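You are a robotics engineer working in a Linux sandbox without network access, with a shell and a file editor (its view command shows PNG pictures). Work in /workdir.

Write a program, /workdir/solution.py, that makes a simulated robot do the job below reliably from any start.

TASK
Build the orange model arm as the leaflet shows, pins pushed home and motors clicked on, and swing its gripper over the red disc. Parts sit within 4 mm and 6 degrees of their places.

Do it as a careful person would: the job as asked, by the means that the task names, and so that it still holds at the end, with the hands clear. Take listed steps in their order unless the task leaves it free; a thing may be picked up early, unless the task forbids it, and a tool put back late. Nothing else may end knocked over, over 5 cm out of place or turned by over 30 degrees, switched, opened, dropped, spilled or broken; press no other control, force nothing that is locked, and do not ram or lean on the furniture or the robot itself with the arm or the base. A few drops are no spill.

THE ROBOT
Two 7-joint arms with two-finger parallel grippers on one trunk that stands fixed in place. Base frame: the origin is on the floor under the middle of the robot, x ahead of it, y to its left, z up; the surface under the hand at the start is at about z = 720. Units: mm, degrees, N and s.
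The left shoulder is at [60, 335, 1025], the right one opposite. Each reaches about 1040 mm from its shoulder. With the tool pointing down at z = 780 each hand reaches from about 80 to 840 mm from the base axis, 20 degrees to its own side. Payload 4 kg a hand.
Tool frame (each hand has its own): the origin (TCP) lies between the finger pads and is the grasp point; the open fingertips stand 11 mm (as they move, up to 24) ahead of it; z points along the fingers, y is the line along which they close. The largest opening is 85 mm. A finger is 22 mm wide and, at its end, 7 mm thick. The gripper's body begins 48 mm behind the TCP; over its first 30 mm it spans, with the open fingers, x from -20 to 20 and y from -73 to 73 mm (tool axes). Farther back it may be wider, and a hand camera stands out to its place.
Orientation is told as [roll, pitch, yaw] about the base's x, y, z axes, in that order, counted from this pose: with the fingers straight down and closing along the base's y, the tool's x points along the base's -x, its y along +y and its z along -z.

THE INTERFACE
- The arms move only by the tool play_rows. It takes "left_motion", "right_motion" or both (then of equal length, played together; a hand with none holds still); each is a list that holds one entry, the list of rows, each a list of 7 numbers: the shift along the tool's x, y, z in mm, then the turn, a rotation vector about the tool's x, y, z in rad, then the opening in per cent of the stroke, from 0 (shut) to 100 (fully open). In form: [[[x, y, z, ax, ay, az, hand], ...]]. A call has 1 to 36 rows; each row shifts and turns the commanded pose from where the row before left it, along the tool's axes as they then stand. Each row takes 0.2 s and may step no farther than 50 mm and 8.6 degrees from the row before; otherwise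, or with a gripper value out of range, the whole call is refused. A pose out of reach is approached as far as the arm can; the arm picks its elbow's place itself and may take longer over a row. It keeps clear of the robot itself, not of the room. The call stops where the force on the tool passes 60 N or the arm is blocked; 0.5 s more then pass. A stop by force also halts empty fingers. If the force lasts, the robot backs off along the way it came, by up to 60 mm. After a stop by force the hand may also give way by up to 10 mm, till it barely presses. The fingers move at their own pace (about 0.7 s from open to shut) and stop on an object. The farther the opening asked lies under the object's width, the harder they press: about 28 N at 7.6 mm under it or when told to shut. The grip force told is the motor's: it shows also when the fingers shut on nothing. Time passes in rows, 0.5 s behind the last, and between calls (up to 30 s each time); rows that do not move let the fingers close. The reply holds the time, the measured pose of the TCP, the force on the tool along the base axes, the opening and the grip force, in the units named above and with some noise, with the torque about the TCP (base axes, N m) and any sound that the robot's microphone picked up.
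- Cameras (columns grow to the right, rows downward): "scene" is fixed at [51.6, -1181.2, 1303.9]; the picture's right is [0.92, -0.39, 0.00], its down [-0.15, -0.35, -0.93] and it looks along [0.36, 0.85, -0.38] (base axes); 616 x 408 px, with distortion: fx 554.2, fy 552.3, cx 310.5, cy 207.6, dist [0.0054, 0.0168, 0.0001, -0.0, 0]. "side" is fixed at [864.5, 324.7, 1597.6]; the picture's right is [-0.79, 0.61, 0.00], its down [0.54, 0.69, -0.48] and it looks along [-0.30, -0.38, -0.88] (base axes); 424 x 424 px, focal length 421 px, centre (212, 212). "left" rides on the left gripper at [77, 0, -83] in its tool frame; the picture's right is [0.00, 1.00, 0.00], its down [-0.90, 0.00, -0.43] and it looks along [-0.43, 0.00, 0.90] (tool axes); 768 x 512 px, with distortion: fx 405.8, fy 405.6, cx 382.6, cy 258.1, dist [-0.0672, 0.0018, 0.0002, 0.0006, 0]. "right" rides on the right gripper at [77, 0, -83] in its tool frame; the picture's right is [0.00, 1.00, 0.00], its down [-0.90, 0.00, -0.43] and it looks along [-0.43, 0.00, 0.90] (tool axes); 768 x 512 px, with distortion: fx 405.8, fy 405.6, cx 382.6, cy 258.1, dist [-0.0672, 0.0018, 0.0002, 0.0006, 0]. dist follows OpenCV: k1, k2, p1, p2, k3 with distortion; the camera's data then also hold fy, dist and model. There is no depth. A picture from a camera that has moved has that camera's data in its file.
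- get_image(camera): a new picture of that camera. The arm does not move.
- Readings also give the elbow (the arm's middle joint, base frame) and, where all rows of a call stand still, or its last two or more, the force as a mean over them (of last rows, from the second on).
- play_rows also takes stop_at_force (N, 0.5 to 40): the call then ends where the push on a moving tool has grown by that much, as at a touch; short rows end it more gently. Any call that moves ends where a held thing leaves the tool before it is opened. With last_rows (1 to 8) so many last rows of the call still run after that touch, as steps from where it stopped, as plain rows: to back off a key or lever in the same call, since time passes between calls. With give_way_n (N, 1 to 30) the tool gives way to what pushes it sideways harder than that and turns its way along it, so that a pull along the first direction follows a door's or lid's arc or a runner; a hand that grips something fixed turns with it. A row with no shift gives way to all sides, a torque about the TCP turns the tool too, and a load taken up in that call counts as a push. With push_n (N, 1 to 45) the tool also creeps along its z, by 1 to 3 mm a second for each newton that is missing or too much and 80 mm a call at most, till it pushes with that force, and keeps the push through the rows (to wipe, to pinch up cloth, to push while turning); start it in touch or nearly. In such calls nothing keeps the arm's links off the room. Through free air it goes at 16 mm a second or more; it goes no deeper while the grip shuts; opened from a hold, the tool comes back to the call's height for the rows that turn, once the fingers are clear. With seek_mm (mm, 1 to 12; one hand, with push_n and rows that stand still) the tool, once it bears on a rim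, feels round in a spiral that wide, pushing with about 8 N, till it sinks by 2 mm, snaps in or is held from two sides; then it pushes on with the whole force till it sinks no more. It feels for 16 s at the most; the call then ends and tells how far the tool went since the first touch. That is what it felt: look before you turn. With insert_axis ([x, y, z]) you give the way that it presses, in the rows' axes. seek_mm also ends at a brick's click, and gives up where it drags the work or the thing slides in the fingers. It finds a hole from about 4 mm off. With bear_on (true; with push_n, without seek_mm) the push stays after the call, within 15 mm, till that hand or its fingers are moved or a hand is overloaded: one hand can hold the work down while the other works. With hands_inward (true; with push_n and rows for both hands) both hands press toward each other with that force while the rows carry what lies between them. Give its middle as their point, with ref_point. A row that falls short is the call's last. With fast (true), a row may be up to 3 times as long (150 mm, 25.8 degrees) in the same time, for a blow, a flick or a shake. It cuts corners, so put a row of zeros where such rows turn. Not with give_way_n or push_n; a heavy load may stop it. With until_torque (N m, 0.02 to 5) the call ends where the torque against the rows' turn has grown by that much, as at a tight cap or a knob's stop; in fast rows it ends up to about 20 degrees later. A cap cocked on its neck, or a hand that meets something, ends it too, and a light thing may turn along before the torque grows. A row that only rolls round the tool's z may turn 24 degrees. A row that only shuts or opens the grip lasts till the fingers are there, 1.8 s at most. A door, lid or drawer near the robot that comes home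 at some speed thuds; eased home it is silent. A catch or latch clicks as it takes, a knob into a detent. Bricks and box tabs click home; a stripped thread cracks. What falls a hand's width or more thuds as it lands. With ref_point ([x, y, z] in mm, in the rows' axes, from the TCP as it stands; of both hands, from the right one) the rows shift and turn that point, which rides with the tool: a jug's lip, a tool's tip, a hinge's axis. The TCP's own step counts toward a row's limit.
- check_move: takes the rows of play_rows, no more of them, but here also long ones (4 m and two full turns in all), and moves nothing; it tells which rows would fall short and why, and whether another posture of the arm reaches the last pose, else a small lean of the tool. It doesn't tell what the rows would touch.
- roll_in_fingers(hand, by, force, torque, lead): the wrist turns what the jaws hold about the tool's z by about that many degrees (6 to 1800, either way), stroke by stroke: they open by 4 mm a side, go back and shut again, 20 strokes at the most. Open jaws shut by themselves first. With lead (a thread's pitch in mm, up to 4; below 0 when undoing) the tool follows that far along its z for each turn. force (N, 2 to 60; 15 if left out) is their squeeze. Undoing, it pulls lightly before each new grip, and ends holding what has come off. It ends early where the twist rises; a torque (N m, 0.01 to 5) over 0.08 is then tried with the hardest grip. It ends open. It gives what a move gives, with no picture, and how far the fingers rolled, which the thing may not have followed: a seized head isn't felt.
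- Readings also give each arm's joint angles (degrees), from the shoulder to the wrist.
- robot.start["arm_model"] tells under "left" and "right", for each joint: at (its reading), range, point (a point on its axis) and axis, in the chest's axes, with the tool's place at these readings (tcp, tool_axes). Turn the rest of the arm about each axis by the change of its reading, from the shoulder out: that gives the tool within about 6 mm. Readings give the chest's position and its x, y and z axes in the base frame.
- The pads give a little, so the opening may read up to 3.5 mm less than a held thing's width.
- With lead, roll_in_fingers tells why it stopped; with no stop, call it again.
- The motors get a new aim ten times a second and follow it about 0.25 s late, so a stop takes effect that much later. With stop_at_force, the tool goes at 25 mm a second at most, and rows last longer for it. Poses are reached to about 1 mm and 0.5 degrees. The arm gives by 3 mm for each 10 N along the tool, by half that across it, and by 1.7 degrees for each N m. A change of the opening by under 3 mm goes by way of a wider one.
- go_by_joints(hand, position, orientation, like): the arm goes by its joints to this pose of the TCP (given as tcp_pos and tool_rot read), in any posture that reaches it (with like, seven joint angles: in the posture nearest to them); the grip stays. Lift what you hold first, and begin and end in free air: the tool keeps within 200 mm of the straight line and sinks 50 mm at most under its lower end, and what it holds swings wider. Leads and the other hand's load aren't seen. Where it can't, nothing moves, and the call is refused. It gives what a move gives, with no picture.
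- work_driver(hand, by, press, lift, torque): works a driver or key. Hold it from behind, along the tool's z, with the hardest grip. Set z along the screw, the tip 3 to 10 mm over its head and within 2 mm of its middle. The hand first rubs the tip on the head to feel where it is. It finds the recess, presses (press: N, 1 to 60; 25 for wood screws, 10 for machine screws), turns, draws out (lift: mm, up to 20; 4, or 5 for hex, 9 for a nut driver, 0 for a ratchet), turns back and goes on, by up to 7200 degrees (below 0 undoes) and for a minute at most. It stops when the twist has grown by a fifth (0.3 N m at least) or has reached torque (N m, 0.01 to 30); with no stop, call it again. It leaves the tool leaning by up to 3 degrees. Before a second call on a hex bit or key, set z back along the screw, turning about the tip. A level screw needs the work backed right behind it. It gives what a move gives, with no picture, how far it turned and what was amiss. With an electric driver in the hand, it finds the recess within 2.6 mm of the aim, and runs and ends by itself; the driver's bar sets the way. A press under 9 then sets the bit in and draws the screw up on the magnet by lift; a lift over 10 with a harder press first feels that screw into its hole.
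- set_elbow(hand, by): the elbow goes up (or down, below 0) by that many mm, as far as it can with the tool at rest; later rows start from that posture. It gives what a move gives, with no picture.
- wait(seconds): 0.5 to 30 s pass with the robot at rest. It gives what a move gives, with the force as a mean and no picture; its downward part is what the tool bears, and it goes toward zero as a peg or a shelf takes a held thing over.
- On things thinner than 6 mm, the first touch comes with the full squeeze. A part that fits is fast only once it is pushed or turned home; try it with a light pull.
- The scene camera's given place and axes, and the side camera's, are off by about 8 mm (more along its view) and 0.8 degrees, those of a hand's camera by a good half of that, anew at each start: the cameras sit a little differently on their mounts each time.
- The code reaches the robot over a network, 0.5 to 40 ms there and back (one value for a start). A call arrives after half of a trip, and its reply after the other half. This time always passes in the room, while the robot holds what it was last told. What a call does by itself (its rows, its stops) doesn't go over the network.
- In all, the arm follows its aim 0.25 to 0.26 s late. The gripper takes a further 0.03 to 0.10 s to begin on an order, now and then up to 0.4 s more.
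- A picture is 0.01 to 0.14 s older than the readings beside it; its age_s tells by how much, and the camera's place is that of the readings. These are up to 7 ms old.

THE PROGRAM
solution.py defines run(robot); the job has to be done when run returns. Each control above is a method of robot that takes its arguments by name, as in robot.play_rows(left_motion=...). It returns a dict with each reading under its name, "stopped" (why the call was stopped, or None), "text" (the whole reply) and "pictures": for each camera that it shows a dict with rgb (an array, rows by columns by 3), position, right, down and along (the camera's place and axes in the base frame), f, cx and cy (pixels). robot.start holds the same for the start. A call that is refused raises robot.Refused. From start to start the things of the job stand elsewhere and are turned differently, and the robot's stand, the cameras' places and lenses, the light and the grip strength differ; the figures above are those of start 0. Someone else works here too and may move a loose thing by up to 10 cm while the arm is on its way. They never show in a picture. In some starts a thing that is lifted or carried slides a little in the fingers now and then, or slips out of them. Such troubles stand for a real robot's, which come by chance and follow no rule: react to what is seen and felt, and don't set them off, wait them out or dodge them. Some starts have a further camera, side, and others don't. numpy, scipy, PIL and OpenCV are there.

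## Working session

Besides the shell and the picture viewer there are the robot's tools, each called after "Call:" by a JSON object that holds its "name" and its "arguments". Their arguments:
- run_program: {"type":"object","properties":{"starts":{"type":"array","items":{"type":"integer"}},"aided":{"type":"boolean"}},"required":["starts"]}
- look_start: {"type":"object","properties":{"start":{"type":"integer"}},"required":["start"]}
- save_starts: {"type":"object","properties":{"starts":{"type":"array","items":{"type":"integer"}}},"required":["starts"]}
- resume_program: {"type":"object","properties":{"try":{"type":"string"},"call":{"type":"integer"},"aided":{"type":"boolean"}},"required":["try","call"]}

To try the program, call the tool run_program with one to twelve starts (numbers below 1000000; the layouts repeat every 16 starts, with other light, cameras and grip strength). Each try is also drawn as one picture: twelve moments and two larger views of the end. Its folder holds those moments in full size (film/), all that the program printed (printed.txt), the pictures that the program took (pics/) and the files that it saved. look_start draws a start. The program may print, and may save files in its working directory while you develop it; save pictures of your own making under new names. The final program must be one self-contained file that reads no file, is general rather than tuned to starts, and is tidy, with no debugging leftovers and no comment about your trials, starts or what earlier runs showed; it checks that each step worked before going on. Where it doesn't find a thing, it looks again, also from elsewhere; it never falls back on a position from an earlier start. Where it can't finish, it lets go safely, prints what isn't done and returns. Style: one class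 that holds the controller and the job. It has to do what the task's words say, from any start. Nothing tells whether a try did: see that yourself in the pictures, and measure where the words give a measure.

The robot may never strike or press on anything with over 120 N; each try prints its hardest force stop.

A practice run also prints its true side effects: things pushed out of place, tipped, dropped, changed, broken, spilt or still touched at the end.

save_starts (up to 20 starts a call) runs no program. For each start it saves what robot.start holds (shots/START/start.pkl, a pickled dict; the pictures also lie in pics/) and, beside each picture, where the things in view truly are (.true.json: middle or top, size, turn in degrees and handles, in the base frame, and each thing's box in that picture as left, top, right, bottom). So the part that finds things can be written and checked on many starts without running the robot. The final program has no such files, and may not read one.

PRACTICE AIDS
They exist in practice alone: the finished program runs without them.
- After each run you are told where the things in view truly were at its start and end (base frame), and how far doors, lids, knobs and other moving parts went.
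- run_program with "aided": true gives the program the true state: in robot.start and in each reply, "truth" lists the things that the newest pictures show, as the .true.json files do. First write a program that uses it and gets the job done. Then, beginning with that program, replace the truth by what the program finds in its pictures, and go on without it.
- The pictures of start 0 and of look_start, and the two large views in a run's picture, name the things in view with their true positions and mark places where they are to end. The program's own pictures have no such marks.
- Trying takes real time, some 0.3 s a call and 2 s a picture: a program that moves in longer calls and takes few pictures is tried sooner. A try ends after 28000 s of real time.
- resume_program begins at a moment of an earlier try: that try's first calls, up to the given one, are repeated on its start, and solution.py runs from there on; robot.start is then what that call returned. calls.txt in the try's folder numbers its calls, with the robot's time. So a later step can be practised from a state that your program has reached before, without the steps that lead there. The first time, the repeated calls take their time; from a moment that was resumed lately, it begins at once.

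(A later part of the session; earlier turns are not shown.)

View /workdir/runs/031_start114/film.png

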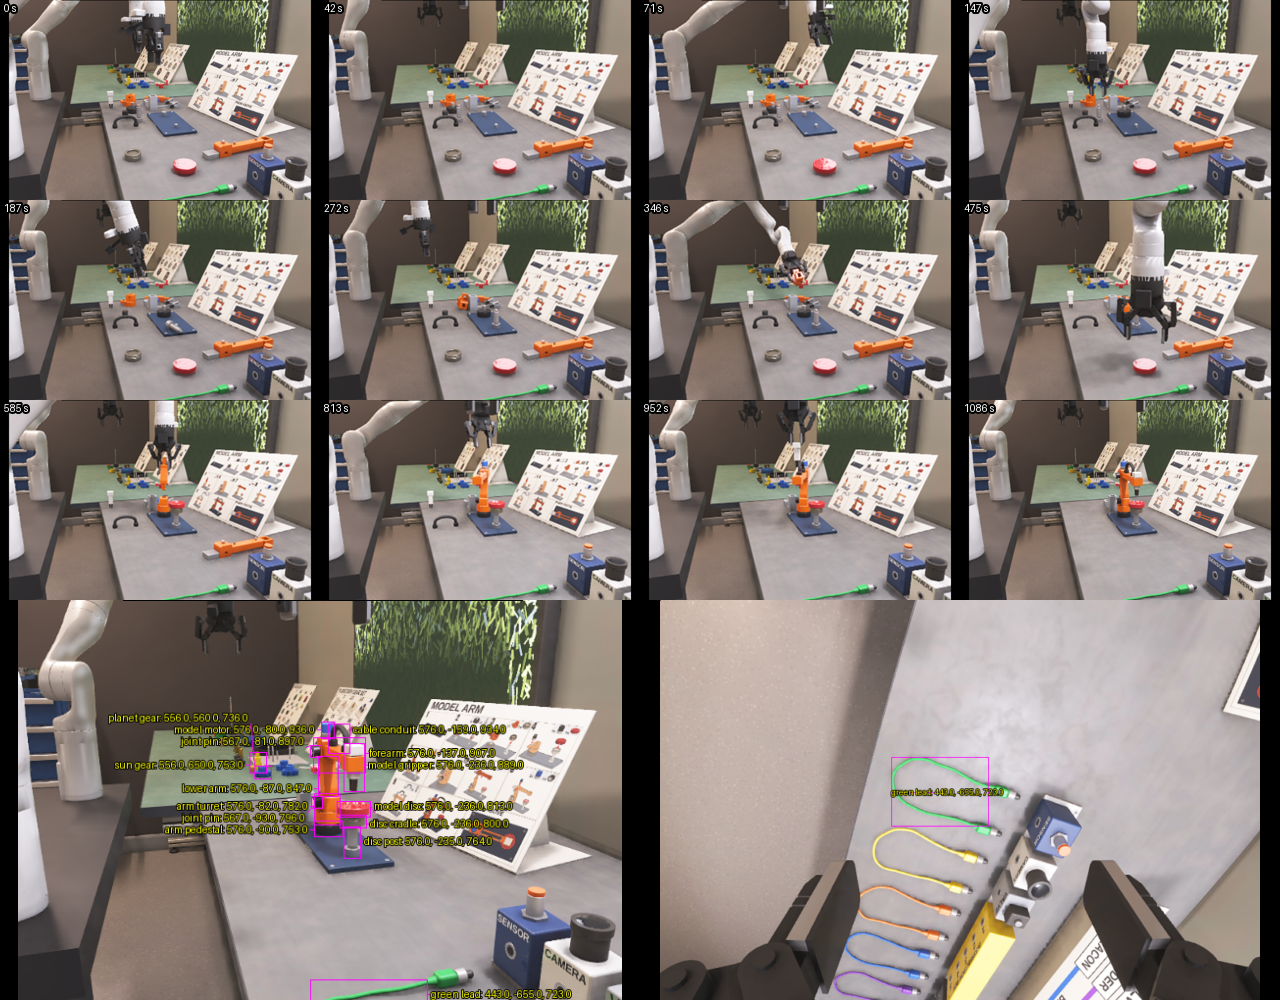

